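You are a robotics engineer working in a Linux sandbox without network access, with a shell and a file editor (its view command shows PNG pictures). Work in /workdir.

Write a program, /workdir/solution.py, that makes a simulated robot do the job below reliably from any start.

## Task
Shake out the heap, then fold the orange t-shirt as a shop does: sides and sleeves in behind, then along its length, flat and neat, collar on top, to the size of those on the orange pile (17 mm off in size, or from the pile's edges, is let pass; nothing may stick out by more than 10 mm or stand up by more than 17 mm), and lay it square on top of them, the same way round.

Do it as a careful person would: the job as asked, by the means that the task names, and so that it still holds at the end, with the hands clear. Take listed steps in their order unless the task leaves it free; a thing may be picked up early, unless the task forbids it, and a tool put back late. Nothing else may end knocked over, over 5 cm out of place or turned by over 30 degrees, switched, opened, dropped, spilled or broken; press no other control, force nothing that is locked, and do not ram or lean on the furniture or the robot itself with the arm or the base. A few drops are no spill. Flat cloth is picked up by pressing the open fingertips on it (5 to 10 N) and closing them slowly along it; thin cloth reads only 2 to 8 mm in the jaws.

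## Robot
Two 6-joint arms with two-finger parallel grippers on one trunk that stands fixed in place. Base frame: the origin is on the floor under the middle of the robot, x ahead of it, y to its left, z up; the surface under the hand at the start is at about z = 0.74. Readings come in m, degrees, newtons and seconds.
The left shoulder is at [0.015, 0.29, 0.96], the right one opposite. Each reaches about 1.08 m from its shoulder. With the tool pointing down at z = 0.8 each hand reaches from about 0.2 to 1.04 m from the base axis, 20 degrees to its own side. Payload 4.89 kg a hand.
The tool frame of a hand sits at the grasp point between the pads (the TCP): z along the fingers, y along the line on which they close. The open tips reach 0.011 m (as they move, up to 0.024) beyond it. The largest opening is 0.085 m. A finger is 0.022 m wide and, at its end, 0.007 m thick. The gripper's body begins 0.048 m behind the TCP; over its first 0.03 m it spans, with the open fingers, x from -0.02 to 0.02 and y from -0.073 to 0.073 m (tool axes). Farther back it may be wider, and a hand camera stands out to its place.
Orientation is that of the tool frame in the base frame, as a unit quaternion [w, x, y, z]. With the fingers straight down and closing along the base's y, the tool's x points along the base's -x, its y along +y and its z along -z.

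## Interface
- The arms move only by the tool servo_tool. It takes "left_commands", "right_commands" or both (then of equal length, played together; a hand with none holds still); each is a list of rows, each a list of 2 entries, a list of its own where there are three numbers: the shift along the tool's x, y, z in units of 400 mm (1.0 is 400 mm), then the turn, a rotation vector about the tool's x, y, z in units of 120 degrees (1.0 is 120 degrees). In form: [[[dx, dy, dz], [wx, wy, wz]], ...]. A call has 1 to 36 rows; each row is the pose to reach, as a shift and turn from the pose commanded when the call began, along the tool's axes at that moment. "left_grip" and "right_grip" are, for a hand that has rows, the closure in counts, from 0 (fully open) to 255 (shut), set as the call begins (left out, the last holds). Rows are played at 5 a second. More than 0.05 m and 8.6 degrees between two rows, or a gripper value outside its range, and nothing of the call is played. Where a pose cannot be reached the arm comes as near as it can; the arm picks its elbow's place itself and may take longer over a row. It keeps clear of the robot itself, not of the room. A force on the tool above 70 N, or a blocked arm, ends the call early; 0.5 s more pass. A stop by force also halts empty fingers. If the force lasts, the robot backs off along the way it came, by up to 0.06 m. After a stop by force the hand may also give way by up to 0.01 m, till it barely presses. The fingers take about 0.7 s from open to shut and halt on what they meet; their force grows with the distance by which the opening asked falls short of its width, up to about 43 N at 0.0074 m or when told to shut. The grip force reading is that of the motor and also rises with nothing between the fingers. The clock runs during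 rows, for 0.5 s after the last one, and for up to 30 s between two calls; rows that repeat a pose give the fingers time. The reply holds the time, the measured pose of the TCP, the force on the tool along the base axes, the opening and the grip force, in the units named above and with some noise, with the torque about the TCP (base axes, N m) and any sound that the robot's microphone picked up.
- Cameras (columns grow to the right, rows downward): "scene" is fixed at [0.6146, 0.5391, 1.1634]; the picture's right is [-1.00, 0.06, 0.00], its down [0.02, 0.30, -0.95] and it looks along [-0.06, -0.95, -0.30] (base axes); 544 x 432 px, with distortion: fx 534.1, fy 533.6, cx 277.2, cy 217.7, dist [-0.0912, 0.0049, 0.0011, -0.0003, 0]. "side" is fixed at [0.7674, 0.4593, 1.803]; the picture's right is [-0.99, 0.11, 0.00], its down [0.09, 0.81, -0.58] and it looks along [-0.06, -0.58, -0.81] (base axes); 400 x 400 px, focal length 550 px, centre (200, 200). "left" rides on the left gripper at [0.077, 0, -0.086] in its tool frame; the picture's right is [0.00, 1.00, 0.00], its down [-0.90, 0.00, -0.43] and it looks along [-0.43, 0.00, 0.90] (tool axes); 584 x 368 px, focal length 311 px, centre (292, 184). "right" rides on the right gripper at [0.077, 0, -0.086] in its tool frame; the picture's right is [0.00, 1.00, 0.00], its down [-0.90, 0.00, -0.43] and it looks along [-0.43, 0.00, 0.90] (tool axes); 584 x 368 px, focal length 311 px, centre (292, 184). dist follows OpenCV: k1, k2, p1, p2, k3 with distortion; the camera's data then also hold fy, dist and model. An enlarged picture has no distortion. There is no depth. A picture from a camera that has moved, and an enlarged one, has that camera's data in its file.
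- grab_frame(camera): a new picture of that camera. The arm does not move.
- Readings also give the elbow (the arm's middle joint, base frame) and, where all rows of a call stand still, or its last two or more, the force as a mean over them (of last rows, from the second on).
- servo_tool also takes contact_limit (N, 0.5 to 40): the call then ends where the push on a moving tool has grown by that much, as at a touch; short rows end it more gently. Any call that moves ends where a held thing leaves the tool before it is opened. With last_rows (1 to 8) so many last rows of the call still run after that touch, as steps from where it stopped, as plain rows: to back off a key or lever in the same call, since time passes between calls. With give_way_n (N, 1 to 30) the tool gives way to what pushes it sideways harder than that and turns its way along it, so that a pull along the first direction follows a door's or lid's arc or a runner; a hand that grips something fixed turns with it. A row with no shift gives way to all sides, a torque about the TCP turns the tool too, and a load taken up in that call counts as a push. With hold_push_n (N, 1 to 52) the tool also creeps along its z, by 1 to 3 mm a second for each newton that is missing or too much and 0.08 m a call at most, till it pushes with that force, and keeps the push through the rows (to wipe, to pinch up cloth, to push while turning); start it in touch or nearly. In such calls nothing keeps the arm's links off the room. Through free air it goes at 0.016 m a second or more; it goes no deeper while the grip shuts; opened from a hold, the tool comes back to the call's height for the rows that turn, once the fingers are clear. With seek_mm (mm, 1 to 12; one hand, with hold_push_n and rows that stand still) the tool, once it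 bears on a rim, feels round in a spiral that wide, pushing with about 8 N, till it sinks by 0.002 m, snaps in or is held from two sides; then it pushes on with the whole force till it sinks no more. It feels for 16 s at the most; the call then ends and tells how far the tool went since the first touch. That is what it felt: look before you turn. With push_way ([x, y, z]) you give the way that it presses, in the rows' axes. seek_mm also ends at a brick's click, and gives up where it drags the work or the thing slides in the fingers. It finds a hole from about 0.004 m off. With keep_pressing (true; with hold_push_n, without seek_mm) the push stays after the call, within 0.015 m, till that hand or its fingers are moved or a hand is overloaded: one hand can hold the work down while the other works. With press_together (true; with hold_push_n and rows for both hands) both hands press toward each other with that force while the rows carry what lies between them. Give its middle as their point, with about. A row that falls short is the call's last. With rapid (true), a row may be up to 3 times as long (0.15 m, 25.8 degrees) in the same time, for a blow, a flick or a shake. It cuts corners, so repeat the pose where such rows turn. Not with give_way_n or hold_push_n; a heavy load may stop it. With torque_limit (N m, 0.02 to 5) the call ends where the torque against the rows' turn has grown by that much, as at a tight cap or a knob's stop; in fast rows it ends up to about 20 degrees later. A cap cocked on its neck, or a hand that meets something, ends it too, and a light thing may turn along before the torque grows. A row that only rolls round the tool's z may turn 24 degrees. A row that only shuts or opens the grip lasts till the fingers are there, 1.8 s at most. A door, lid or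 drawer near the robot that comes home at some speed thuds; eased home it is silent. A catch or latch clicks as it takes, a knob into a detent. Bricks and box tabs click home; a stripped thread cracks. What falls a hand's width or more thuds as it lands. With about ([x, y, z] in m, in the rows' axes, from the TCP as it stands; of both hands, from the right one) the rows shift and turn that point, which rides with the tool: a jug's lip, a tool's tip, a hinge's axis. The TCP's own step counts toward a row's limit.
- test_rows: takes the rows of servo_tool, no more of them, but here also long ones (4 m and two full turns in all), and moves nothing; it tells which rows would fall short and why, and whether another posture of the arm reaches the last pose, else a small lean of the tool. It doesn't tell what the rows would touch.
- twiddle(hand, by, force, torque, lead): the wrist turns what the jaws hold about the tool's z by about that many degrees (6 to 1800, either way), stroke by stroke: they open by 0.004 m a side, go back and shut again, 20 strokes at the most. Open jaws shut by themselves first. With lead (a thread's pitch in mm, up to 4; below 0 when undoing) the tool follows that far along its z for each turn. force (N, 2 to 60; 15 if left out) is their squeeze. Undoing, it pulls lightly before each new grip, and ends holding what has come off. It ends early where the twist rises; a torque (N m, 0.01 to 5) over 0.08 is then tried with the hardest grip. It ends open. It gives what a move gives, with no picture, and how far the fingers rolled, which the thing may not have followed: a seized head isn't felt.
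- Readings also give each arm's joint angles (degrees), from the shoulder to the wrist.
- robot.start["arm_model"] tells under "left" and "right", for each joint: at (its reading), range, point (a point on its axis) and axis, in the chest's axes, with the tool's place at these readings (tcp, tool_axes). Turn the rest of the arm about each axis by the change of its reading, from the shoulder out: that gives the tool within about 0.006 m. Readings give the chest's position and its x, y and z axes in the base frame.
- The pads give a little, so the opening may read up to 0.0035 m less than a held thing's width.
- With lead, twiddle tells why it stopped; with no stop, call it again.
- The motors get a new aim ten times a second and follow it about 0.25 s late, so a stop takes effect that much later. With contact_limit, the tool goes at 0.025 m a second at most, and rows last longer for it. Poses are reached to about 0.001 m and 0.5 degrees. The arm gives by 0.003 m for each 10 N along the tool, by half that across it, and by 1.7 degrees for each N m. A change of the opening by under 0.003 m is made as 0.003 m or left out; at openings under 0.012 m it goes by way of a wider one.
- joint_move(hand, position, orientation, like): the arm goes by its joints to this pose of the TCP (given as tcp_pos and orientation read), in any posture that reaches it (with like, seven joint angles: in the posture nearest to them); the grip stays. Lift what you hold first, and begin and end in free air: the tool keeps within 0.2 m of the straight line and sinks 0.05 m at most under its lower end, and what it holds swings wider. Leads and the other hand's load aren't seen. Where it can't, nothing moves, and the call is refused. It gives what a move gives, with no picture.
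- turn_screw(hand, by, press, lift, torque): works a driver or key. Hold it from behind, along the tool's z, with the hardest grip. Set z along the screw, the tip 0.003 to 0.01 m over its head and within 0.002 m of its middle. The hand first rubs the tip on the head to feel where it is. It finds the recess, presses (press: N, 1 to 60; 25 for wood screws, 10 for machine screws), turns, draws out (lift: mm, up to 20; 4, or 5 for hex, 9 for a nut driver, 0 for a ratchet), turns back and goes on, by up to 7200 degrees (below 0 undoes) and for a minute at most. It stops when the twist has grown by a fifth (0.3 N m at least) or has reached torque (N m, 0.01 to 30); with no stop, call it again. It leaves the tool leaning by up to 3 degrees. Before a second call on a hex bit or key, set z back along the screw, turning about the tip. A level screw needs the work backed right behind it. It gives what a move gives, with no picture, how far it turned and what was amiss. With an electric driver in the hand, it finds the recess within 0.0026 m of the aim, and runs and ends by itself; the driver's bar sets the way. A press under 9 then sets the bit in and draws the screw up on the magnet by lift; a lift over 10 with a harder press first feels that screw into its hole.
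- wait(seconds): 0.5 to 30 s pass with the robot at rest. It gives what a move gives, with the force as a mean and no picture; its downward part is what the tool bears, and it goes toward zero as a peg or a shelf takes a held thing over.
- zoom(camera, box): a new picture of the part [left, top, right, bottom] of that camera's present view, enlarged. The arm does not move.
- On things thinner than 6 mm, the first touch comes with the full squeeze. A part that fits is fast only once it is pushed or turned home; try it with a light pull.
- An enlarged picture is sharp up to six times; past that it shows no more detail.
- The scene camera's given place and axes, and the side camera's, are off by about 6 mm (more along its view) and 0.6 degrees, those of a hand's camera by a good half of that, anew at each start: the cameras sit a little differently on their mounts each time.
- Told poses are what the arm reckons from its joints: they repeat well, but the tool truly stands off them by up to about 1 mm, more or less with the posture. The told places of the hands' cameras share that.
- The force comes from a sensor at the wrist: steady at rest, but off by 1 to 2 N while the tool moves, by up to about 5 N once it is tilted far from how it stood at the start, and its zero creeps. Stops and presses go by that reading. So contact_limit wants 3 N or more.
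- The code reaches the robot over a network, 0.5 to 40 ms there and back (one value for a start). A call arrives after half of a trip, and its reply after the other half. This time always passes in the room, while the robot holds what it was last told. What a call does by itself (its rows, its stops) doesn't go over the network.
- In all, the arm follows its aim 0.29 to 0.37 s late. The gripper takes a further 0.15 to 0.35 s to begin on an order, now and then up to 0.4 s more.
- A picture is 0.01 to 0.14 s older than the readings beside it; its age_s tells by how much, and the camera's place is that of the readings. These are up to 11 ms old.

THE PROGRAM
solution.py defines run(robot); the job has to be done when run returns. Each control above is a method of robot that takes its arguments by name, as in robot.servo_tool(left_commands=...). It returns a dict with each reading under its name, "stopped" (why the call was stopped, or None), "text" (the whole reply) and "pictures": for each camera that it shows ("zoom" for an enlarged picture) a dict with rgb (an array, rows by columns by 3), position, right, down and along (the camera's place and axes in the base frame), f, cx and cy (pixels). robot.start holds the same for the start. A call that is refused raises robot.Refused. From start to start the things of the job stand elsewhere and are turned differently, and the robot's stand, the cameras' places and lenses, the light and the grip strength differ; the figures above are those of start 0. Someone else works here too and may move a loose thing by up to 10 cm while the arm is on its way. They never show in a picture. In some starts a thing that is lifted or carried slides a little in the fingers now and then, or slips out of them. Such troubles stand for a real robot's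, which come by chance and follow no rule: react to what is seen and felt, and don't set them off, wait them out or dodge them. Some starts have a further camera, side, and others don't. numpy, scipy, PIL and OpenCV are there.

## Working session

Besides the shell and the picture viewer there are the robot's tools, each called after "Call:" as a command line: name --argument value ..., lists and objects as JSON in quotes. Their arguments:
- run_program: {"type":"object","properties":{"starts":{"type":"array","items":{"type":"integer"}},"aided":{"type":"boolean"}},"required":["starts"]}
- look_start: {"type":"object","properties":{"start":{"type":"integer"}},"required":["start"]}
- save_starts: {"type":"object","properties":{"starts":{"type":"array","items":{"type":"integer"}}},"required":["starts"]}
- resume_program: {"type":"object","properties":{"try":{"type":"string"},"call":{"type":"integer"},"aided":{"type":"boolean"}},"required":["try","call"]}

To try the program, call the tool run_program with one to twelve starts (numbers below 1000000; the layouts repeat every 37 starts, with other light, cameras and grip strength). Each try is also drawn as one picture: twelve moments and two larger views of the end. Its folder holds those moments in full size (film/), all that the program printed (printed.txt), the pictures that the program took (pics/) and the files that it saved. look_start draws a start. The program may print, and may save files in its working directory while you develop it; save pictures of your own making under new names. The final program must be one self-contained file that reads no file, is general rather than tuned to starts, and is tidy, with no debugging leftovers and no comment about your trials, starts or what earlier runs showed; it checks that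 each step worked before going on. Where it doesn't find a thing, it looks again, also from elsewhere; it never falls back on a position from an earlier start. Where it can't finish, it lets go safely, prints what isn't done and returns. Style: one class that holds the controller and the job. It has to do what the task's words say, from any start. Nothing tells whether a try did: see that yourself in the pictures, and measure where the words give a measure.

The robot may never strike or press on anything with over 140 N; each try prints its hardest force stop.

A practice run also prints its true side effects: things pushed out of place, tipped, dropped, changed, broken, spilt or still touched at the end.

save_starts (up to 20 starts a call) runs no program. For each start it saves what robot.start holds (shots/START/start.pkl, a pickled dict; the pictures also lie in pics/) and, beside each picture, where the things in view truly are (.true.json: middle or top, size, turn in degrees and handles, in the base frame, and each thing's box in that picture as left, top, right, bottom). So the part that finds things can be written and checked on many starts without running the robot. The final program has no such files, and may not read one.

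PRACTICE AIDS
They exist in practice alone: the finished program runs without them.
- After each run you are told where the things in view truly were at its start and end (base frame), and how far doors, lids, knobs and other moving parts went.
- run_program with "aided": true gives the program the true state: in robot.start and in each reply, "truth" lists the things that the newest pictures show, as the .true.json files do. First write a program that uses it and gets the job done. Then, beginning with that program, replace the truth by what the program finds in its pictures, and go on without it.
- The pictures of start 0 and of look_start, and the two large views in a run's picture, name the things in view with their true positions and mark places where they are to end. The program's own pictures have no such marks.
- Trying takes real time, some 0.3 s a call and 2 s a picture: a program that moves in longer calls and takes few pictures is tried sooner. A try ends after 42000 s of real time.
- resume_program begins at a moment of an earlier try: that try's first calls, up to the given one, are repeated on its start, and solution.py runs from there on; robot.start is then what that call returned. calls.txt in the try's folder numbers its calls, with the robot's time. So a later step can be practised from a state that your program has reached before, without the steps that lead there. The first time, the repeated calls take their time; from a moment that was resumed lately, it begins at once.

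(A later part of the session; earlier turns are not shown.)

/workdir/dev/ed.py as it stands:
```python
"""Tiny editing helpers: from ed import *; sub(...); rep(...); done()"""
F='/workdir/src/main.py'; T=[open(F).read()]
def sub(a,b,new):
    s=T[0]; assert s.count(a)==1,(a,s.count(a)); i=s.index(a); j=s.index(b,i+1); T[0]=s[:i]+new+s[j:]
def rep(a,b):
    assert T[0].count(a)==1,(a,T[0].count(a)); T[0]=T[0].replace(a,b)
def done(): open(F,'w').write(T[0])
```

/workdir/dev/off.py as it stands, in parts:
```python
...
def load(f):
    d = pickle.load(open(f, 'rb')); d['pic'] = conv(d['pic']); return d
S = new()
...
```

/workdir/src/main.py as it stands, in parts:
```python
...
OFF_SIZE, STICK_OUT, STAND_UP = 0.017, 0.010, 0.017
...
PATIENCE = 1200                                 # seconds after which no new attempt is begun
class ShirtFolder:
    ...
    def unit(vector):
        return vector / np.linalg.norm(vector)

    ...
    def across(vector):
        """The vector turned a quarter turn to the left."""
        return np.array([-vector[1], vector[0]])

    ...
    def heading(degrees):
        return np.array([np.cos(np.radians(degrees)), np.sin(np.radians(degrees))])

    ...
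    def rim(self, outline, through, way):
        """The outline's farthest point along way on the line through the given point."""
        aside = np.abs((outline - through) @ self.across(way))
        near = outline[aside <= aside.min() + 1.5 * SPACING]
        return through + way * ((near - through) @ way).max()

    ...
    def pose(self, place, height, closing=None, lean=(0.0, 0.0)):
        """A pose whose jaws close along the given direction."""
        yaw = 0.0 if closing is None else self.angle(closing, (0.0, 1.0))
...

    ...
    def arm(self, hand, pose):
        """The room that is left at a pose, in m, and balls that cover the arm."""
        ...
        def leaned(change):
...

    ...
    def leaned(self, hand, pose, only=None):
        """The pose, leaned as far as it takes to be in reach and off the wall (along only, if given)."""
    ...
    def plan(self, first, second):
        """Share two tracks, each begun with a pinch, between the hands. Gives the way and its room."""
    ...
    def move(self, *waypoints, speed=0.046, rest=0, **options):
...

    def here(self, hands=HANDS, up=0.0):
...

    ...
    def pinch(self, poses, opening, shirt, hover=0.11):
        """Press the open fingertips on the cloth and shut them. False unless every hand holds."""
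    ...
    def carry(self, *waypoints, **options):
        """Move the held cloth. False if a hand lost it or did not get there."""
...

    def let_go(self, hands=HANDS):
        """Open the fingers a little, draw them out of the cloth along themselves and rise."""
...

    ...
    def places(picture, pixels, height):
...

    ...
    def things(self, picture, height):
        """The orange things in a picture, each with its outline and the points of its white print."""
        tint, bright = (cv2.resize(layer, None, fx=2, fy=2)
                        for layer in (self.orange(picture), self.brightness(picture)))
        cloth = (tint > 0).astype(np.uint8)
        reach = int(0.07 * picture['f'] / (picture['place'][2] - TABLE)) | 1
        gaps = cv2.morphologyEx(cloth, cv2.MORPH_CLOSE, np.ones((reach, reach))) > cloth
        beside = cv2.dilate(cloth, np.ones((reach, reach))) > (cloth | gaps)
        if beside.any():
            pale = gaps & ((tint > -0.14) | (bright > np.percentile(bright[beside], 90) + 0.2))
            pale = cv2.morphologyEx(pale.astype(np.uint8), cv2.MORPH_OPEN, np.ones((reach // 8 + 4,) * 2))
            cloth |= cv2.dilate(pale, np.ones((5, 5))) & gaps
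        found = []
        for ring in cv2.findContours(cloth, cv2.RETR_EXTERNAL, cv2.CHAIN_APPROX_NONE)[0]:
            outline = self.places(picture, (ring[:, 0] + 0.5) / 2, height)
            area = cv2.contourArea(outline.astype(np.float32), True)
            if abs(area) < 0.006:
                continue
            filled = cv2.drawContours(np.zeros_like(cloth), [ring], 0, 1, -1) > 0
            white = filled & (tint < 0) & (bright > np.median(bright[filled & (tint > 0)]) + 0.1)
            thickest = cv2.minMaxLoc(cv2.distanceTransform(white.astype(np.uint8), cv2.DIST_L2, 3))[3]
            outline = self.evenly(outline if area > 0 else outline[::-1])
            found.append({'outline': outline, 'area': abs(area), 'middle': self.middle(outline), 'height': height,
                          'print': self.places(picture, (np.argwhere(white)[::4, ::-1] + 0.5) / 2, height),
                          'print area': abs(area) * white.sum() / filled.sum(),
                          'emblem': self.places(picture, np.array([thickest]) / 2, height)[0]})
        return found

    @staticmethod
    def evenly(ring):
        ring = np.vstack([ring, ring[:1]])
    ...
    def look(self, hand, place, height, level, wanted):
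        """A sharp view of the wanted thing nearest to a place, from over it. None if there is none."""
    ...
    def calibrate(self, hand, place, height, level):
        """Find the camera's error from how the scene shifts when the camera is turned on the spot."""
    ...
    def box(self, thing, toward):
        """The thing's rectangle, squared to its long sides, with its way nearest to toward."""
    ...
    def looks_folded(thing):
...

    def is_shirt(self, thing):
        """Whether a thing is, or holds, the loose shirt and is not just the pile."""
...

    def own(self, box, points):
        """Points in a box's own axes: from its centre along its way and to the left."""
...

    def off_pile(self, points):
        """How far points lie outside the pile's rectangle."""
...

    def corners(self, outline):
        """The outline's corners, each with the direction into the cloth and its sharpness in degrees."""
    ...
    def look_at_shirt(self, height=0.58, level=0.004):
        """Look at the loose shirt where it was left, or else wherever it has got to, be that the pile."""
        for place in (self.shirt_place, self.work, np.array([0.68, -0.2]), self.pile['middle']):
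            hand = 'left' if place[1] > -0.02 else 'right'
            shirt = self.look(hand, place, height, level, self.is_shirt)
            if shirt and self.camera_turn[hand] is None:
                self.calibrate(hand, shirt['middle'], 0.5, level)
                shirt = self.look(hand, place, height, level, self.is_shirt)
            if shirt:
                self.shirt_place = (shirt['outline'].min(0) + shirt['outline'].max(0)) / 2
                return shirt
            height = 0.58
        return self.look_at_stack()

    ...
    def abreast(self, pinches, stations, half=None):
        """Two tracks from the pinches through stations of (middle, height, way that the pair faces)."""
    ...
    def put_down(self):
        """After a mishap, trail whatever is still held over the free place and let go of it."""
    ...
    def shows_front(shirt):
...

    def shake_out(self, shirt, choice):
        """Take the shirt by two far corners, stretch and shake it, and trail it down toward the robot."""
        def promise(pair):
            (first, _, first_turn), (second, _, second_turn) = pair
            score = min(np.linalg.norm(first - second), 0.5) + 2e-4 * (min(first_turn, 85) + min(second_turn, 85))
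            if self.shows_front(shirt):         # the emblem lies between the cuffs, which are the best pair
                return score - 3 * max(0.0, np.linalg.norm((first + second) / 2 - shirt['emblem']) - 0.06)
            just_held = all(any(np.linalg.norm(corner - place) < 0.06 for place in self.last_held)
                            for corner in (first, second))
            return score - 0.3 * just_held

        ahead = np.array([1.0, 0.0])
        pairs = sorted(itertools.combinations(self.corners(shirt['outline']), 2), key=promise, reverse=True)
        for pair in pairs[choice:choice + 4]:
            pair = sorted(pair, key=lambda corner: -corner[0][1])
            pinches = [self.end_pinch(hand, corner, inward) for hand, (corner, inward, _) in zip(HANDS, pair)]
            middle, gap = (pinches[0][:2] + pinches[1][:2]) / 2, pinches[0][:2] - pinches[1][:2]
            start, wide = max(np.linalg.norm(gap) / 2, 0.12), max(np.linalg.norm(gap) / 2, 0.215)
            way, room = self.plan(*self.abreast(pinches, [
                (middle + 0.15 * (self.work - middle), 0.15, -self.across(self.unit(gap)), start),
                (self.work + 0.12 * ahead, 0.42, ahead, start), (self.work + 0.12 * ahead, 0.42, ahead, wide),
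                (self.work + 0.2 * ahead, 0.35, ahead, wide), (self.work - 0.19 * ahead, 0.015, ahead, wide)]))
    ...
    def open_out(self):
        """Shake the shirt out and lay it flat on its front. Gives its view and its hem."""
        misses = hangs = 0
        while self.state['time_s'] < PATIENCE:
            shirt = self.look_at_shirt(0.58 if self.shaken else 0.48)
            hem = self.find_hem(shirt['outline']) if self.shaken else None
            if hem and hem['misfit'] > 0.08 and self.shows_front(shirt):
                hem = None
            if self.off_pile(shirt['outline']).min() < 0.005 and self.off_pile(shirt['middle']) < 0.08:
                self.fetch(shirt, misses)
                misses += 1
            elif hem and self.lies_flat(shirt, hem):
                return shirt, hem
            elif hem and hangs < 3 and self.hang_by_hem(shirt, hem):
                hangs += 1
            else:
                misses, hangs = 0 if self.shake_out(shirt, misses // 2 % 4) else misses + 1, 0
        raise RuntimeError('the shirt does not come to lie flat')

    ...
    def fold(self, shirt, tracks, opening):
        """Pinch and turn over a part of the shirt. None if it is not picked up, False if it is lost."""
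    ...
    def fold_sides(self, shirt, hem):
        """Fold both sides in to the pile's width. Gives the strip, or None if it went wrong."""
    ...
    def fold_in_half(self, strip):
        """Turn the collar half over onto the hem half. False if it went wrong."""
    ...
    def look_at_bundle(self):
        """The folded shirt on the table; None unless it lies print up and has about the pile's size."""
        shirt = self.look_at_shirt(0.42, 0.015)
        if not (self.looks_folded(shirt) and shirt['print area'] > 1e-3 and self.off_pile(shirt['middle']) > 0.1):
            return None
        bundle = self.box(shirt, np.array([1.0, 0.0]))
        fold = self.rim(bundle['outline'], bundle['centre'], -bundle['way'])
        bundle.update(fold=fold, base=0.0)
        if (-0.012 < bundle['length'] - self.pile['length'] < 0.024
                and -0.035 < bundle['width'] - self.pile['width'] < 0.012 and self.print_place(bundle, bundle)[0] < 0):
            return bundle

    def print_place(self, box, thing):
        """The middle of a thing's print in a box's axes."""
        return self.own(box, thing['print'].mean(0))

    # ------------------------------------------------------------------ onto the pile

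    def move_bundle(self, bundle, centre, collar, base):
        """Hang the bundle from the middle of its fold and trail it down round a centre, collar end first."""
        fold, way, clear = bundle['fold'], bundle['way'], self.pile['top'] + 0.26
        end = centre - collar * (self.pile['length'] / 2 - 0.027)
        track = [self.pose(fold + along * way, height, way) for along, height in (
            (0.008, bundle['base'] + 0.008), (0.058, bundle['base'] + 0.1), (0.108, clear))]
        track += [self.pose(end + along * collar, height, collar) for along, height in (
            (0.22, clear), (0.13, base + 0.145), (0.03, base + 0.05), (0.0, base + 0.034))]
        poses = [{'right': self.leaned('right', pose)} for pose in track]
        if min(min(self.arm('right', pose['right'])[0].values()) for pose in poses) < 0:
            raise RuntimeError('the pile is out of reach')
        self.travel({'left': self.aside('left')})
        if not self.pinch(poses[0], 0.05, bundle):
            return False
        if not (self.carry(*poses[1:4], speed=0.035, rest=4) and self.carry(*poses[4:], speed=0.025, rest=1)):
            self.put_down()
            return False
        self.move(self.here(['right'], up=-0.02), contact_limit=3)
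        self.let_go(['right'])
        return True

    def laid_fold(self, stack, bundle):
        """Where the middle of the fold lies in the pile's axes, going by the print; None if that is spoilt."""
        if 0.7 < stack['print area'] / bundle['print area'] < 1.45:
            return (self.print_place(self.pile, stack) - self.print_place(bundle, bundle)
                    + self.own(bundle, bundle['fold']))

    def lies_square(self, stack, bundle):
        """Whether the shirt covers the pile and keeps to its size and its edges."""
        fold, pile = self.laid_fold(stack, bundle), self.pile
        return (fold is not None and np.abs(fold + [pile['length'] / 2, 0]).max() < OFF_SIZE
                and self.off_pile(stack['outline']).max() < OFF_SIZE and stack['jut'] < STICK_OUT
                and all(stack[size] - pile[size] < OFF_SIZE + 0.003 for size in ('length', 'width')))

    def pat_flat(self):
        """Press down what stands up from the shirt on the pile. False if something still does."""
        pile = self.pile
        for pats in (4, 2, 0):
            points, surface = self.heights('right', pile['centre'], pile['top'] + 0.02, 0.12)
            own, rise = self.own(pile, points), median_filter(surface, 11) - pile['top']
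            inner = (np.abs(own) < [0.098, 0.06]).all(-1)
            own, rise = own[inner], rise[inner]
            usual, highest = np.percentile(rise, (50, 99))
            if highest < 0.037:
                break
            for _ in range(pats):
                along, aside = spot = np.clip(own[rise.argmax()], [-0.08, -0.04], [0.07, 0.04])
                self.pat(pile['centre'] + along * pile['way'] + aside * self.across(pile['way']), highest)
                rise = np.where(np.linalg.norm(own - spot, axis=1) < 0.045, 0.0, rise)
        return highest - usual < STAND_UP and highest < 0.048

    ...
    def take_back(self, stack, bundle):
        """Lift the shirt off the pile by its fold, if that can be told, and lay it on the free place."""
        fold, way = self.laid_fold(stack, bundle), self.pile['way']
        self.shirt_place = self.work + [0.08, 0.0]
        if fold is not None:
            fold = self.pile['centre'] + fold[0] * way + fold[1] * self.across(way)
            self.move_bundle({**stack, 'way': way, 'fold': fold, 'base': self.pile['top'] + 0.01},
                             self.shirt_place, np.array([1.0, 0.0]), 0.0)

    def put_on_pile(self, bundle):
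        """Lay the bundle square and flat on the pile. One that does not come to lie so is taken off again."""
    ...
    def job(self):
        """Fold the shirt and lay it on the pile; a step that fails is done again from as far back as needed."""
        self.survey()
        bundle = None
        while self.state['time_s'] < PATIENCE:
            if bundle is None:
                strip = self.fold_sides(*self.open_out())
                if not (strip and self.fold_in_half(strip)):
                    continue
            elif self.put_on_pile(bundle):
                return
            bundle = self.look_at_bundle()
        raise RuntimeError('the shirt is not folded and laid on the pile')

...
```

View /tmp/a.png

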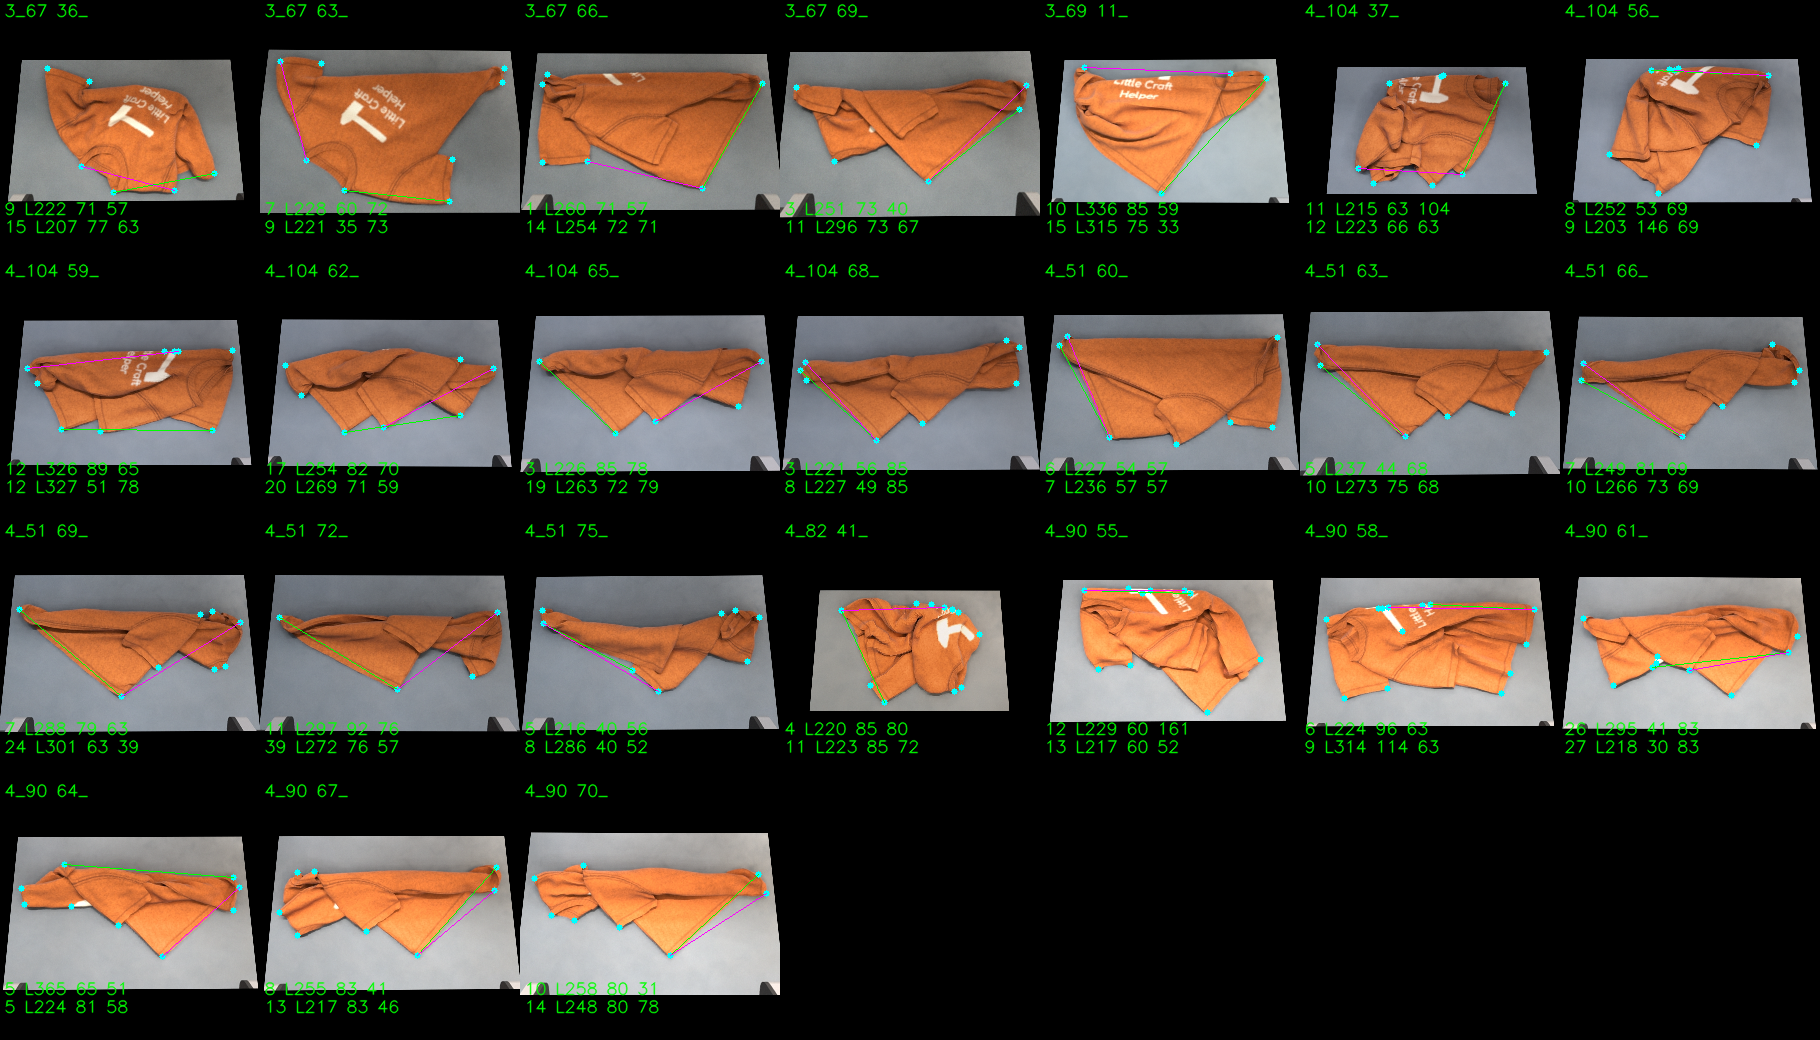

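```bash
cd /workdir; grep -nE 'move_bundle|= plan' runs/013_start45/log.txt | tail -14 | cut -c1-220; cat > dev/l8.py <<'EOF'
import sys; sys.path.insert(0,'/workdir/dev')
from off import *
d=load('/workdir/runs/014_start82/21_look_putonpile.pkl'); P=d['pile']; S.wall=d['wall']; print(P['centre'],P['way'],P['top'],S.wall)
c=P['way']; end=P['centre']-c*(P['length']/2-0.025)
for along,h in ((0.222,0.26),(0.2,0.235),(0.18,0.21),(0.13,0.145),(0.03,0.05),(0,0.034)):
    p=end+along*c+0.066*S.across(c); best=[]
    for lean in range(30,100,5):
        b=max((min(r['reach'],r['table'],r['roll']),az) for az in range(60,200,5) for r in [S.arm('left',S.pose(p,P['top']+h,c,lean*S.heading(az)))[0]])
        best.append('%d:%.0f@%d'%(lean,b[0]*1e3,b[1]))
    print(along,p.round(3),*best)
EOF
python3 dev/l8.py; sed -n 1,200p dev/sim.py
```

```text
192:= move_bundle False
193:= plan 0.0198
194:#190 [take_back>move_bundle>pinch>travel] t=280.3 real=5307 l [0.468, -0.576, 0.912] o0.0500 F[1.5, 3.4, -1.4] r [0.526, -0.722, 0.927] o0.0496 F[-0.2, -1.0, -1.3] 
197:#193 [take_back>move_bundle>pinch] t=281.9 real=5313 l [0.468, -0.578, 0.858] o0.0500 F[1.2, 3.0, -0.6] r [0.526, -0.722, 0.867] o0.0496 F[0.2, -1.3, -0.9] 
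198:#194 [take_back>move_bundle>pinch] t=282.9 real=5315 l [0.469, -0.579, 0.82] o0.0500 F[1.1, 2.2, -1.3] r [0.525, -0.721, 0.83] o0.0496 F[-0.6, -0.9, -0.9] 
199:#195 [take_back>move_bundle>pinch] t=283.9 real=5318 l [0.468, -0.578, 0.807] o0.0500 F[0.9, 2.7, -1.1] r [0.527, -0.723, 0.813] o0.0496 F[-0.6, -0.6, -0.7] 
200:#196 [take_back>move_bundle>pinch] t=284.8 real=5321 l [0.468, -0.578, 0.807] o0.0500 F[1.0, 2.6, -0.9] r [0.527, -0.724, 0.811] o0.0496 F[-0.5, -0.8, -1.2] 
201:#197 [take_back>move_bundle>pinch] t=285.9 real=5323 l [0.468, -0.578, 0.806] o0.0500 F[1.2, 3.0, -1.5] r [0.528, -0.725, 0.806] o0.0496 F[-0.3, -0.4, -1.0] 
202:#198 [take_back>move_bundle>pinch] t=286.7 real=5333 l [0.468, -0.578, 0.805] o0.0500 F[0.9, 2.7, -0.7] r [0.528, -0.726, 0.803] o0.0500 F[-0.6, 0.4, 0.0] 
203:#199 [take_back>move_bundle>pinch] t=287.6 real=5353 l [0.468, -0.578, 0.804] o0.0500 F[1.2, 2.7, -1.2] r [0.528, -0.726, 0.801] o0.0500 F[0.9, 0.4, 1.5] 
204:#200 [take_back>move_bundle>pinch] t=289.9 real=5405 l [0.468, -0.578, 0.805] o0.0000 F[0.8, 2.0, -0.7] r [0.527, -0.727, 0.802] o0.0000 F[-2.3, -1.3, 6.0] 
205:#201 [take_back>move_bundle>pinch>let_go] t=292.2 real=5450 l [0.468, -0.578, 0.804] o0.0260 F[1.3, 3.1, -0.8] r [0.527, -0.726, 0.803] o0.0260 F[-0.7, -0.9, 2.5] 
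206:#202 [take_back>move_bundle>pinch>let_go] t=293.9 real=5479 l [0.459, -0.556, 0.901] o0.0500 F[0.8, 3.4, -0.9] r [0.525, -0.719, 0.906] o0.0500 F[-0.3, -1.3, -2.2] 
208:= move_bundle False
[ 0.59977329 -0.62089591] [0.92798586 0.37261542] 0.036000000000000004 -0.7838918309016716
0.222 [ 0.702 -0.509] 30:-120@125 35:-100@125 40:-82@125 45:-66@125 50:-52@125 55:-40@125 60:-31@125 65:-25@125 70:-22@125 75:-21@125 80:-24@125 85:-29@125 90:-37@125 95:-48@125
0.2 [ 0.682 -0.517] 30:-109@125 35:-89@125 40:-72@120 45:-56@120 50:-43@120 55:-32@120 60:-23@120 65:-18@120 70:-15@120 75:-15@125 80:-19@125 85:-25@125 90:-33@125 95:-45@125
0.18 [ 0.663 -0.524] 30:-99@120 35:-80@120 40:-63@120 45:-48@120 50:-35@120 55:-24@120 60:-17@120 65:-12@120 70:-10@120 75:-11@120 80:-15@120 85:-22@120 90:-31@125 95:-43@125
0.13 [ 0.617 -0.543] 30:-78@120 35:-60@120 40:-45@120 45:-31@120 50:-20@120 55:-11@120 60:-5@120 65:-2@120 70:-2@120 75:-5@120 80:-11@120 85:-20@120 90:-31@120 95:-44@120
0.03 [ 0.524 -0.58 ] 30:-58@115 35:-42@115 40:-29@115 45:-17@115 50:-9@115 55:-3@115 60:0@115 65:0@115 70:-3@115 75:-8@115 80:-29@100 85:-53@95 90:-77@140 95:-99@90
0 [ 0.496 -0.591] 30:-56@110 35:-41@110 40:-27@110 45:-17@110 50:-8@110 55:-3@110 60:-0@110 65:-1@110 70:-4@110 75:-19@100 80:-44@90 85:-69@85 90:-93@140 95:-115@85
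"""Kinematic robot with a toy cloth and rendered hand pictures: finds code errors and reach trouble offline."""
import sys, os, pickle, json, inspect, numpy as np, cv2
from scipy.spatial.transform import Rotation as Rot
from scipy.ndimage import gaussian_filter
sys.path.insert(0, '/workdir/dev'); import kin, off
from off import S
H = ('left', 'right')
rng = np.random.default_rng(0)
TEX = gaussian_filter(rng.normal(size=(1400, 2000)), 1.5).astype(np.float32); TEX /= TEX.std()
def fill(poly, step=0.001):
    lo = poly.min(0); m = np.zeros(tuple(((poly.max(0) - lo) / step + 2).astype(int)), np.uint8)
    cv2.fillPoly(m, [np.round((poly - lo) / step).astype(np.int32)[:, ::-1].copy()], 1)
    return np.argwhere(m) * step + lo
half = [(0, .16), (.29, .16), (.285, .195), (.31, .21), (.40, .185), (.42, .10), (.44, .045), (.428, .02)]
SH = fill(np.array(half + [(a, -b) for a, b in half[::-1]]))
PR = ((SH[:, 0] > .19) & (SH[:, 0] < .25) & (np.abs(SH[:, 1]) < .06) & (np.sin(SH[:, 1] * 400) > 0.3)) | ((SH[:, 0] > .29) & (SH[:, 0] < .305) & (np.abs(SH[:, 1]) < .055))
_d = off.load('/workdir/runs/005_start1/06_heapz_right.pkl'); _t = off.tr(_d)[0]
HEAP = min(S.things(_d['pic'], 0.004), key=lambda t: np.linalg.norm(t['middle'] - _t['centre'][:2]))['outline']; HC = np.array(_t['own_corners'] + [_t['neck']])[:, :2]
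def rigid(A, B):
    a, b = A.mean(0), B.mean(0); z = ((B - b) @ [1, 1j] * np.conj((A - a) @ [1, 1j])).sum(); t = np.angle(z)
    return lambda P: (P - a) @ np.array([[np.cos(t), np.sin(t)], [-np.sin(t), np.cos(t)]]) + b
WALLS = {0: -0.592, 1: -0.636, 2: -0.592, 3: -0.59, 4: -0.642, 5: -0.594, 6: -0.592, 7: -0.784, 8: -0.792, 9: -0.638, 10: -0.594, 11: -0.592, 12: -0.742, 13: -0.64, 14: -0.59, 15: -0.588, 16: -0.64, 17: -0.694, 18: -0.586, 19: -0.594, 20: -0.686, 21: -0.694, 22: -0.592, 23: -0.69, 24: -0.59, 25: -0.582, 26: -0.79, 27: -0.646, 28: -0.586, 29: -0.592, 30: -0.584, 31: -0.586, 32: -0.646, 33: -0.686, 34: -0.738, 35: -0.588, 36: -0.694}
class Sim:
    class Refused(Exception): pass
    def __init__(s, start=0, quiet=False):
        s.start = pickle.load(open(f'/workdir/shots/{start}/start.pkl', 'rb'))
        T = json.load(open(f'/workdir/shots/{start}/pics/000_scene.true.json'))['things']
        for c in ('right', 'left', 'side'):
            f = f'/workdir/shots/{start}/pics/000_{c}.true.json'
            if os.path.exists(f): T += json.load(open(f))['things']
        p = max((t for t in T if t['name'].startswith('folded orange')), key=lambda t: t['centre'][2]); h = [t for t in T if t['name'] == 'orange t-shirt'][0]
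        s.pc, s.pw = np.array(p['centre'][:2]), S.heading(p['yaw'] + 90); A = np.array([s.pw, S.across(s.pw)])
        hp = [(-.11, .085), (-.1, .09), (.098, .09), (.11, .045), (.1, 0)]
        own = fill(np.array(hp + [(a, -b) for a, b in hp[::-1]])); s.pile = own @ A + s.pc; s.pile_print = (own[:, 0] < -.03) & (own[:, 0] > -.06) & (np.abs(own[:, 1]) < .05)
        s.wall = WALLS.get(start, min(-0.59, s.pile[:, 1].min() - 0.045))
        s.cloth = fill(rigid(HC, np.array(h['own_corners'] + [h['neck']])[:, :2])(HEAP)); s.white = np.zeros(len(s.cloth), bool); s.front = s.white.copy(); s.level = 0.004
        s.st = dict(s.start); s.k = 0; s.notes = []; s.grabbed = None; s.pics = 0
        s.P = {h: (np.array(s.st[h + '_tcp_pos']), Rot.from_quat(np.roll(s.st[h + '_orientation'], -1)).as_matrix()) for h in H}
        s.err = {h: Rot.from_rotvec(np.random.default_rng(start).normal(size=3) * 0.008) for h in H}
        s.trail = []
    def tip(s, h): return s.P[h][0] + 0.023 * s.P[h][1][:, 2]
    def note(s, *a): s.notes.append(' '.join(map(str, a)))
    def servo_tool(s, rapid=False, **a):
        names = [f.function for f in inspect.stack(0)]; where = '>'.join(n for n in names[::-1] if n not in ('play', 'move', 'wrapped', 'run', 'job', 'servo_tool', '<module>', 'one', 'carry', '__init__', '_launch', '_bootstrap', 'worker', '_Popen', 'start', 'Pool', '_repopulate_pool', '_repopulate_pool_static'))[-50:]
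        P0 = dict(s.P); n = len(a.get('left_commands') or a['right_commands']); assert n <= 36; worst = np.full(4, 9.0); s.k += 1
        moving = [h for h in H if h + '_commands' in a]
        if a.get(moving[0] + '_grip') == 255 and a.get('hold_push_n'):
            s.grabbed = {h: s.tip(h)[:2] for h in moving}; s.trail = []; s.who = names; s.R0 = S.unit(s.P['right'][1][:2, 1])
            for h in moving:
                if np.linalg.norm(s.cloth - s.grabbed[h], axis=1).min() > 0.002: s.note('pinch off cloth', where, h)
        elif s.grabbed and a.get(moving[0] + '_grip', 255) < 250: s.drop(); s.grabbed = None
        for i in range(n):
            for h in moving:
                d, w = a[h + '_commands'][i]
                q = (P0[h][0] + P0[h][1] @ np.array(d) * 0.4, P0[h][1] @ Rot.from_rotvec(np.array(w) * 120, degrees=True).as_matrix())
                k = 3 if rapid else 1
                if np.linalg.norm(q[0] - s.P[h][0]) > 0.05 * k or np.degrees(Rot.from_matrix(q[1].T @ s.P[h][1]).magnitude()) > 8.6 * k: s.note('TOO LONG', where, h, i, np.linalg.norm(q[0] - s.P[h][0]).round(3))
                s.P[h] = q
            s.trail.append({h: s.tip(h) for h in H})
            worst = np.minimum(worst, [*kin.check(s.P['left'], s.P['right']), s.wall_room()])
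        if worst.min() < 0.008: s.note('tight', s.k, where, worst.round(3), s.P['left'][0].round(2), s.P['right'][0].round(2))
        s.st = dict(s.st, stopped=None); s.st['time_s'] += 0.2 * n + 0.5
        for h in H:
            s.st[h + '_tcp_pos'] = s.P[h][0].tolist(); s.st[h + '_orientation'] = np.roll(Rot.from_matrix(s.P[h][1]).as_quat(), 1).tolist()
            if h + '_grip' in a: s.st[h + '_opening'] = max(0.004 if s.grabbed else 0.0, 0.085 * (1 - a[h + '_grip'] / 255))
        return s.st
    def wall_room(s):
        t = off.new(); t.state = {'right_tcp_pos': s.P['right'][0], 'right_orientation': np.roll(Rot.from_matrix(s.P['right'][1]).as_quat(), 1)}; t.wall = s.wall
        return t.arm('right', t.measured_pose('right'))[0]['wall']
    def drop(s):
        a = np.array(list(s.grabbed.values())); b = np.array([s.tip(h)[:2] for h in s.grabbed]); mid = b.mean(0)
        if len(a) == 1:
            R = s.P['right'][1][:2, 1]; a = np.array([a[0], a[0] + s.R0]); b = np.array([b[0], b[0] + S.unit(R)]); mid = b[0]
            s.cloth = rigid(a, b)(s.cloth); s.cloth = s.cloth - 0.017 * S.unit(s.cloth.mean(0) - mid); s.level = 0.06 if np.linalg.norm(s.cloth.mean(0) - s.pc) < 0.1 else 0.015; return
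        way = S.across(S.unit(b[0] - b[1])); way *= np.sign(way @ (mid - (s.trail[-8]['left'] + s.trail[-8]['right'])[:2] / 2))
        if 'shake_out' in s.who:
            A = np.array([way, S.across(way)]); s.cloth = (np.c_[np.where(SH[:, 0] > .31, .62 - SH[:, 0], SH[:, 0]), SH[:, 1]] - [.32, 0]) @ A + mid; s.white = PR.copy(); s.front = SH[:, 0] > .28
        elif 'hang_by_hem' in s.who:
            A = np.array([-way, S.across(way)]); s.cloth = (SH - [.012, 0]) @ A + mid; s.white = PR.copy(); s.front = PR & False
        elif 'fold' in s.who:
            out = S.unit((a - b).mean(0)); m = (a + b).mean(0) / 2 - 0.0075 * out * ('fold_side' in s.who) - 0.011 * out * ('fold_side' not in s.who); r = (s.cloth - m) @ out
            keep = (0 if 'fold_side' in s.who else 0.0)
            s.cloth = np.where((r > 0)[:, None], s.cloth - 2 * r[:, None] * out, s.cloth) if 'fold_side' in s.who else np.where((r > 0.011)[:, None], s.cloth - (2 * r[:, None] - 0.022) * out, s.cloth)
            if 'fold_side' not in s.who: s.front = r > 0.011; s.level = 0.015
        else:
            s.cloth = rigid(a, b)(s.cloth); s.cloth = s.cloth - 0.017 * S.unit(s.cloth.mean(0) - mid); s.level = 0.055 if np.linalg.norm(s.cloth.mean(0) - s.pc) < 0.1 else 0.015
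    def render(s, hand, box=None):
        tcp, R = s.P[hand]; pos = tcp + R @ [0.077, 0, -0.086]; ax = np.array([[0, 1, 0], [-.903, 0, -.43], [-.43, 0, .903]]); told = ax @ R.T; true = s.err[hand].apply(ax) @ R.T
        f, c, (w, h) = 310.7, np.array([292., 184.]), (584, 368)
        if box is not None:
            k = min(6, 700 / max(box[2] - box[0], box[3] - box[1])); f *= k; c = (c - box[:2]) * k; w, h = int((box[2] - box[0]) * k), int((box[3] - box[1]) * k)
        u, v = np.meshgrid(np.arange(w) + .5, np.arange(h) + .5); rays = np.stack([(u - c[0]) / f, (v - c[1]) / f, np.ones_like(u)], -1) @ true
        def hit(z): p = pos + rays * ((0.74 + z - pos[2]) / np.minimum(rays[..., 2:], -1e-3)); return p, np.stack([(p[..., 1] + 1) * 1000, p[..., 0] * 1000], -1).astype(np.float32)
        p, uv = hit(0); g = 120 * (1 - 0.1 * np.exp(-((p[..., 1] - s.wall) / 0.003) ** 2)); im = np.repeat(g[..., None], 3, 2)
        for pts, white, z in sorted([(s.pile, s.pile_print, 0.036), (s.cloth, s.white & s.front, s.level)], key=lambda t: t[2]):
            m = np.zeros((2,) + TEX.shape, np.uint8); q = np.clip(np.round((pts + [0, 1]) * 1000).astype(int), 0, np.array(TEX.shape) - 1); m[0][q[:, 0], q[:, 1]] = 1; m[1][q[white, 0], q[white, 1]] = 1
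            p, uv = hit(z); a, b = (cv2.remap(cv2.morphologyEx(k, cv2.MORPH_CLOSE, np.ones((3, 3))).astype(np.float32), uv, None, cv2.INTER_LINEAR)[..., None] for k in m)
            col = (np.array([200, 95, 40]) * (1 - b) + 225 * b) * (1 + 0.03 * cv2.remap(TEX, uv, None, cv2.INTER_LINEAR))[..., None]; im = im * (1 - a) + col * a
        s.pics += 1; s.k += 1
        return {'rgb': im.clip(0, 255).astype(np.uint8), 'position': pos, 'right': told[0], 'down': told[1], 'along': told[2], 'f': f, 'cx': c[0], 'cy': c[1]}
    def grab_frame(s, camera): return dict(s.st, pictures={camera: s.render(camera)})
    def zoom(s, camera, box): return dict(s.st, pictures={'zoom': s.render(camera, box)})
    def wait(s, seconds): return s.st
def one(n):
    off.M.PATIENCE = 330
    import time, traceback; t0 = time.time(); r = Sim(n); s = off.M.ShirtFolder(r)
    try: s.job(); end = 'ok'
    except RuntimeError as e: end = 'FAIL %s in %s' % (e, [f.name for f in traceback.extract_tb(e.__traceback__)][2:])
    except Exception: end = traceback.format_exc()
    A = np.array([r.pw, S.across(r.pw)]); q = (r.cloth - r.pc) @ A.T
    cal = {h: np.degrees((Rot.from_rotvec(s.camera_turn[h]) * r.err[h].inv()).as_rotvec()[:2]).round(2).tolist() for h in H if s.camera_turn[h] is not None}
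    return '\n   '.join(['L%d %s t=%.0f calls=%d pics=%d cpu=%.0f ext %s %s cal %s' % (n, end, r.st['time_s'], r.k, r.pics, time.time() - t0, q.min(0).round(3), q.max(0).round(3), cal)] + r.notes[:8])
if __name__ == '__main__':
    from multiprocessing import Pool
    cv2.setNumThreads(1)
    L = [int(a) for a in sys.argv[1:]] or range(37)
    if len(L) == 1: print(one(L[0]))
    else:
        with Pool(2) as p:
            for line in p.imap(one, L): print(line, flush=True)
```

```bash
cd /workdir; PYTHONPATH=dev python3 - <<'EOF'
from ed import *
sub("    def move_bundle(self, bundle, centre, collar, base):", "    def laid_fold(", '''    def bundle_way(self, bundle, centre, collar, base):
        """The hands' way with the bundle's fold; the right hand's alone where the left cannot follow."""
        way, clear = bundle['way'], self.pile['top'] + 0.26
        middle, end = np.mean(bundle['fold'], 0) + 0.008 * way, centre - collar * (self.pile['length'] / 2 - 0.025)
        stations = [(middle, bundle['base'] + 0.008, way), (middle + 0.05 * way, bundle['base'] + 0.1, way),
                    (middle + 0.1 * way, clear, way), (end + 0.222 * collar, clear, collar)]
        stations += [(end + along * collar, base + height, collar)
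                     for along, height in ((0.13, 0.145), (0.03, 0.05), (0.0, 0.034))]
        pinches = [self.pose(place + 0.008 * way, bundle['base'] + 0.008, way, tilt * self.across(way))
                   for place, tilt in zip(bundle['fold'], (24, 14))]
        poses, room = self.plan(*self.abreast(pinches, stations[1:]))
        if room < 0:
            poses = [{'right': self.leaned('right', self.pose(*station))} for station in stations]
            if min(min(self.arm('right', pose['right'])[0].values()) for pose in poses) < 0:
                raise RuntimeError('the pile is out of reach')
        return poses

    def move_bundle(self, bundle, centre, collar, base):
        """Hang the bundle from its fold and trail it down round a centre, its collar end first."""
        poses = self.bundle_way(bundle, centre, collar, base)
        if not self.pinch(poses[0], 0.05, bundle):
            return False
        if not (self.carry(*poses[1:4], speed=0.035, rest=3) and self.carry(*poses[4:], speed=0.025, rest=1)):
            self.put_down()
            return False
        self.move(self.here(poses[0], up=-0.02), contact_limit=3)
        self.let_go(poses[0])
        return True

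''')
rep('''        fold = self.rim(bundle['outline'], bundle['centre'], -bundle['way'])
        bundle.update(fold=fold, base=0.0)
''','''        aside = self.across(bundle['way']) * (bundle['body width'] / 2 - 0.018)
        bundle.update(base=0.0, fold=[self.rim(bundle['outline'], bundle['centre'] + side * aside, -bundle['way'])
                                      for side in (1, -1)])
''')
rep("+ self.own(bundle, bundle['fold']))", "+ self.own(bundle, np.mean(bundle['fold'], 0)))")
rep('''            fold = self.pile['centre'] + fold[0] * way + fold[1] * self.across(way)
            self.move_bundle({**stack, 'way': way, 'fold': fold, 'base': self.pile['top'] + 0.01},
''','''            half = bundle['body width'] / 2 - 0.018
            ends = [self.pile['centre'] + fold[0] * way + (fold[1] + side * half) * self.across(way) for side in (1, -1)]
            self.move_bundle({**stack, 'way': way, 'fold': ends, 'base': self.pile['top'] + 0.008},
''')
# each hand looks at its own side
sub("        for place in (self.shirt_place, self.work, np.array([0.68, -0.2])", "            if shirt:\n                self.shirt_place = (", '''        def wanted(thing):
            return self.is_shirt(thing) and side * thing['middle'][1] > -0.15

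        for place in (self.shirt_place, self.work, np.array([0.68, -0.2]), self.pile['middle']):
            hand, side = ('left', 1) if place[1] > -0.02 else ('right', -1)
            shirt = self.look(hand, place, height, level, wanted)
            if shirt and self.camera_turn[hand] is None:
                self.calibrate(hand, shirt['middle'], 0.5, level)
                shirt = self.look(hand, place, height, level, wanted)
''')
sub("    def shake_out(self, shirt, choice):", "        for pair in pairs[choice:choice + 4]:", '''    def straight_between(self, outline, first, second):
        """Whether the outline runs straight from one of its corners to another."""
        start, end = sorted(cdist([first, second], outline).argmin(1))
        stretch = min(outline[start:end], np.vstack([outline[end:], outline[:start]]), key=len)
        return np.abs((stretch - first) @ self.across(self.unit(second - first))).mean() < 0.012

    def promise(self, shirt, pair):
        """How well the shirt is likely to fall open when it hangs from a pair of its corners."""
        (first, _, first_turn), (second, _, second_turn) = pair
        span = np.linalg.norm(first - second)
        score = min(span, 0.5) + 2e-4 * (min(first_turn, 85) + min(second_turn, 85))
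        if self.shows_front(shirt):             # the emblem lies between the cuffs
            return score - 3 * max(0.0, np.linalg.norm((first + second) / 2 - shirt['emblem']) - 0.06)
        held = [any(np.linalg.norm(corner - place) < 0.06 for place in self.last_held) for corner in (first, second)]
        if all(held):
            return score - 0.3
        hung_lowest = max(first[0], second[0]) > shirt['outline'][:, 0].max() - 0.03
        like_hem = any(held) and hung_lowest and span > 0.2 and self.straight_between(shirt['outline'], first, second)
        return score + 0.35 * like_hem

    def shake_out(self, shirt, choice):
        """Take the shirt by two corners, stretch and shake it, and trail it down toward the robot."""
        ahead = np.array([1.0, 0.0])
        pairs = sorted(itertools.combinations(self.corners(shirt['outline']), 2),
                       key=lambda pair: -self.promise(shirt, pair))
''')
rep("elif hem and hangs < 3 and", "elif hem and hangs < 5 and")
done()
EOF
cat > dev/sq.py <<'EOF'
import sys; sys.path.insert(0,'/workdir/dev')
from off import *
import os,re
for r in sorted(sum((glob.glob('/workdir/runs/'+g) for g in sys.argv[1].split(',')),[])):
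    files=sorted(glob.glob(r+'/*look_*.pkl'),key=lambda f:int(os.path.basename(f).split('_')[0])); b=None
    for f in files:
        d=load(f); t=d['thing']; S.pile=d['pile']
        if t is None or 'way' not in (S.pile or {}): continue
        if 'lookatbundle' in f and S.looks_folded(t) and S.off_pile(t['middle'])>0.1:
            b=S.box(t,np.array([1.,0])); a=S.across(b['way'])*(b['body width']/2-0.018); b['fold']=[S.rim(b['outline'],b['centre']+s*a,-b['way']) for s in (1,-1)]
            print(os.path.basename(r),os.path.basename(f)[:3],'bundle %.0f %.0f body %.0f jut %.0f'%tuple(1e3*np.array([b['length']-S.pile['length'],b['width']-S.pile['width'],b['body width']-S.pile['body width'],b['jut']])))
        elif b and abs(t['height']-S.pile['top']-0.018)<1e-6:
            s=S.box(t,S.pile['way']); fo=S.laid_fold(s,b)
            print('    ',os.path.basename(f)[:-4],S.lies_square(s,b),'fold',None if fo is None else ((fo+[S.pile['length']/2,0])*1e3).round(),'off %.0f jut %.0f dl %.0f dw %.0f'%tuple(1e3*np.array([S.off_pile(s['outline']).max(),s['jut'],s['length']-S.pile['length'],s['width']-S.pile['width']])),'print %.2f'%(s['print area']/b['print area']))
EOF
python3 dev/sq.py '013_*,014_*'; python3 dev/ends3.py '014_start77' look_putonpile >/dev/null
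```

```text
013_start40 20_ bundle 14 -15 body -20 jut 3
     28_look_job True fold [-2. -1.] off 7 jut 2 dl 11 dw 6 print 0.99
     32_look_patflat True fold [-2. -1.] off 7 jut 1 dl 13 dw 7 print 0.98
013_start40 39_ bundle 14 19 body 8 jut 1
013_start40 58_ bundle 19 0 body -20 jut 13
     66_look_job False fold [-3.  3.] off 7 jut 12 dl 11 dw 13 print 1.03
     70_look_patflat False fold [-5.  2.] off 9 jut 12 dl 13 dw 16 print 1.02
013_start41 36_ bundle 10 -15 body -21 jut 8
     44_look_job True fold [8. 2.] off 10 jut 2 dl 12 dw -6 print 0.88
     48_look_patflat True fold [3. 4.] off 13 jut 1 dl 17 dw -5 print 0.92
013_start45 20_ bundle 10 -10 body -12 jut 2
     28_look_job False fold None off 22 jut 7 dl 17 dw 10 print 0.45
     32_look_patflat False fold None off 21 jut 7 dl 20 dw 5 print 0.40
013_start53 20_ bundle 19 -20 body -26 jut 5
     28_look_job True fold [ 3. -0.] off 12 jut 2 dl 13 dw 1 print 0.89
     32_look_patflat False fold [-9. 25.] off 19 jut 2 dl 18 dw 16 print 0.90
013_start67 20_ bundle 19 -13 body -18 jut 3
013_start69 32_ bundle 12 -25 body -31 jut 2
     40_look_job True fold [8. 0.] off 12 jut 6 dl 11 dw 7 print 0.82
     44_look_patflat True fold [ 6. -3.] off 12 jut 4 dl 17 dw 8 print 0.82
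014_start104 20_ bundle 7 3 body -6 jut 8
014_start104 52_ bundle -12 -7 body -14 jut 3
014_start50 20_ bundle -5 -18 body -21 jut 2
     25_look_putonpile True fold [ 7. -6.] off 4 jut 2 dl -2 dw -2 print 0.98
     29_look_putonpile True fold [10. -7.] off 8 jut 1 dl 7 dw -1 print 1.03
014_start51 20_ bundle -4 -20 body -20 jut 2
     25_look_putonpile False fold None off 8 jut 3 dl 6 dw -9 print 0.62
     30_look_lookatshirt False fold None off 8 jut 3 dl 6 dw -8 print 0.62
     35_look_lookatshirt False fold None off 8 jut 3 dl 6 dw -8 print 0.61
     42_look_lookatshirt False fold None off 8 jut 3 dl 6 dw -9 print 0.62
014_start77 20_ bundle 9 -14 body -18 jut 3
     25_look_putonpile True fold [10. -2.] off 6 jut 3 dl 5 dw -6 print 0.84
     26_look_putonpile True fold [ 9. -1.] off 5 jut 3 dl 4 dw -7 print 0.84
014_start77 30_ bundle 10 -4 body -9 jut 2
     35_look_putonpile True fold [4. 0.] off 11 jut 4 dl 7 dw -1 print 0.97
     39_look_putonpile True fold [5. 0.] off 13 jut 3 dl 10 dw 0 print 0.97
014_start82 20_ bundle 11 -24 body -26 jut 2
     25_look_putonpile False fold None off 8 jut 2 dl 5 dw -1 print 0.67
     30_look_lookatshirt False fold None off 8 jut 2 dl 5 dw -1 print 0.68
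     35_look_lookatshirt False fold None off 8 jut 2 dl 5 dw -1 print 0.68
014_start82 59_ bundle -1 -17 body -17 jut 1
     64_look_putonpile False fold [19. -5.] off 2 jut 3 dl 0 dw -10 print 0.76
014_start90 20_ bundle 7 -16 body -20 jut 3
     25_look_putonpile False fold [-12.  47.] off 33 jut 5 dl 12 dw 26 print 0.77
```

```bash
cd /workdir; PYTHONPATH=dev python3 - <<'EOF'
from ed import *
sub("            thickest = cv2.minMaxLoc(", "        return found\n", '''            thickest = cv2.minMaxLoc(cv2.distanceTransform(white.astype(np.uint8), cv2.DIST_L2, 3))[3]
            patches = cv2.connectedComponents(white.astype(np.uint8))[1]
            emblem = patches == patches[thickest[::-1]]
            white_places, emblem_places = (self.places(picture, (np.argwhere(mask)[::4, ::-1] + 0.5) / 2, height)
                                           for mask in (white, emblem))
            outline = self.evenly(outline if area > 0 else outline[::-1])
            found.append({'outline': outline, 'area': abs(area), 'middle': self.middle(outline), 'height': height,
                          'print': white_places, 'print area': abs(area) * white.sum() / filled.sum(),
                          'emblem': emblem_places.mean(0), 'emblem area': abs(area) * emblem.sum() / filled.sum()})
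''')
sub("    def print_place(self, box, thing):", "    # ------------------------------------------------------------------ onto the pile", "")
rep("-0.012 < bundle['length'] - self.pile['length'] < 0.024\n                and -0.035 < bundle['width'] - self.pile['width'] < 0.012 and self.print_place(bundle, bundle)[0] < 0):",
    "-0.02 < bundle['length'] - self.pile['length'] < 0.024\n                and -0.035 < bundle['width'] - self.pile['width'] < 0.012\n                and bundle['jut'] < STICK_OUT + 0.002 and self.own(bundle, bundle['print'].mean(0))[0] < 0):")
sub("    def laid_fold(self, stack, bundle):", "    def lies_square(", '''    def laid_fold(self, stack, bundle):
        """Where the middle of the fold lies in the pile's axes, going by the emblem; None if that is hidden."""
        if 0.7 < stack['emblem area'] / bundle['emblem area'] < 1.45:
            return (self.own(self.pile, stack['emblem']) - self.own(bundle, bundle['emblem'])
                    + self.own(bundle, np.mean(bundle['fold'], 0)))

''')
rep("return highest - usual < STAND_UP and highest < 0.048", "return 0.008 < usual and highest < min(usual + STAND_UP, 0.048)")
sub("        bundle = None\n        while self.state['time_s'] < PATIENCE:", "        raise RuntimeError('the shirt is not folded and laid", '''        while self.state['time_s'] < PATIENCE:
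            strip = self.fold_sides(*self.open_out())
            for _ in range(3 if strip and self.fold_in_half(strip) else 0):
                bundle = self.look_at_bundle()
                if bundle is None:
                    break
                if self.put_on_pile(bundle):
                    return
''')
done()
EOF
sed -i "s/d=load(f); t=d\['thing'\]; S.pile=d\['pile'\]/d=load(f); t=d['thing']; S.pile=d['pile']\n        if t is not None and t['area']<0.06: t=min(S.things(d['pic'],t['height']) or [t],key=lambda q:np.linalg.norm(q['middle']-t['middle']))/; s/'print %.2f'%(s\['print area'\]\/b\['print area'\])/'emblem %.2f'%(s['emblem area']\/b['emblem area'])/" dev/sq.py; python3 dev/sq.py '013_*,014_*'
```

```text
013_start40 20_ bundle 14 -15 body -20 jut 3
     28_look_job True fold [-5. -2.] off 7 jut 2 dl 11 dw 6 emblem 1.05
     32_look_patflat True fold [-4. -2.] off 7 jut 1 dl 13 dw 7 emblem 1.02
013_start40 39_ bundle 14 19 body 8 jut 1
013_start40 58_ bundle 19 0 body -20 jut 13
     66_look_job False fold [-5.  5.] off 7 jut 12 dl 11 dw 13 emblem 1.09
     70_look_patflat False fold [-7.  5.] off 9 jut 12 dl 13 dw 16 emblem 1.07
013_start41 36_ bundle 10 -15 body -21 jut 8
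     44_look_job True fold [-2.  1.] off 10 jut 2 dl 12 dw -6 emblem 1.08
     48_look_patflat True fold [-1.  2.] off 13 jut 1 dl 17 dw -5 emblem 1.00
013_start45 20_ bundle 10 -10 body -12 jut 2
     28_look_job False fold None off 22 jut 7 dl 17 dw 10 emblem 0.18
     32_look_patflat False fold None off 21 jut 7 dl 20 dw 5 emblem 0.14
013_start53 20_ bundle 19 -20 body -26 jut 5
     28_look_job True fold [-5.  0.] off 12 jut 2 dl 13 dw 1 emblem 1.08
     32_look_patflat False fold [-14.  23.] off 19 jut 2 dl 18 dw 16 emblem 1.00
013_start67 20_ bundle 19 -13 body -18 jut 3
013_start69 32_ bundle 12 -25 body -31 jut 2
     40_look_job True fold [-3. -1.] off 12 jut 6 dl 11 dw 7 emblem 0.99
     44_look_patflat True fold [-3. -5.] off 12 jut 4 dl 17 dw 8 emblem 0.96
014_start104 20_ bundle 7 3 body -6 jut 8
014_start104 52_ bundle -12 -7 body -14 jut 3
014_start50 20_ bundle -5 -18 body -21 jut 2
     25_look_putonpile True fold [  2. -10.] off 4 jut 2 dl -2 dw -2 emblem 1.08
     29_look_putonpile True fold [  5. -12.] off 8 jut 1 dl 7 dw -1 emblem 1.12
014_start51 20_ bundle -4 -20 body -20 jut 2
     25_look_putonpile False fold None off 8 jut 3 dl 6 dw -9 emblem 0.47
     30_look_lookatshirt False fold None off 8 jut 3 dl 6 dw -8 emblem 0.47
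     35_look_lookatshirt False fold None off 8 jut 3 dl 6 dw -8 emblem 0.47
     42_look_lookatshirt False fold None off 8 jut 3 dl 6 dw -9 emblem 0.47
014_start77 20_ bundle 9 -14 body -18 jut 3
     25_look_putonpile True fold [ 0. -2.] off 6 jut 3 dl 5 dw -6 emblem 0.99
     26_look_putonpile True fold [-0. -2.] off 5 jut 3 dl 4 dw -7 emblem 0.99
014_start77 30_ bundle 10 -4 body -9 jut 2
     35_look_putonpile True fold [3. 2.] off 11 jut 4 dl 7 dw -1 emblem 1.00
     39_look_putonpile True fold [5. 1.] off 13 jut 3 dl 10 dw 0 emblem 0.96
014_start82 20_ bundle 11 -24 body -26 jut 2
     25_look_putonpile True fold [ 3. -5.] off 8 jut 2 dl 5 dw -1 emblem 0.95
     30_look_lookatshirt True fold [ 3. -5.] off 8 jut 2 dl 5 dw -1 emblem 0.95
     35_look_lookatshirt True fold [ 3. -5.] off 8 jut 2 dl 5 dw -1 emblem 0.95
014_start82 59_ bundle -1 -17 body -17 jut 1
     64_look_putonpile True fold [10. -2.] off 2 jut 3 dl 0 dw -10 emblem 0.96
014_start90 20_ bundle 7 -16 body -20 jut 3
     25_look_putonpile False fold [-25.  50.] off 33 jut 5 dl 12 dw 26 emblem 0.96
```

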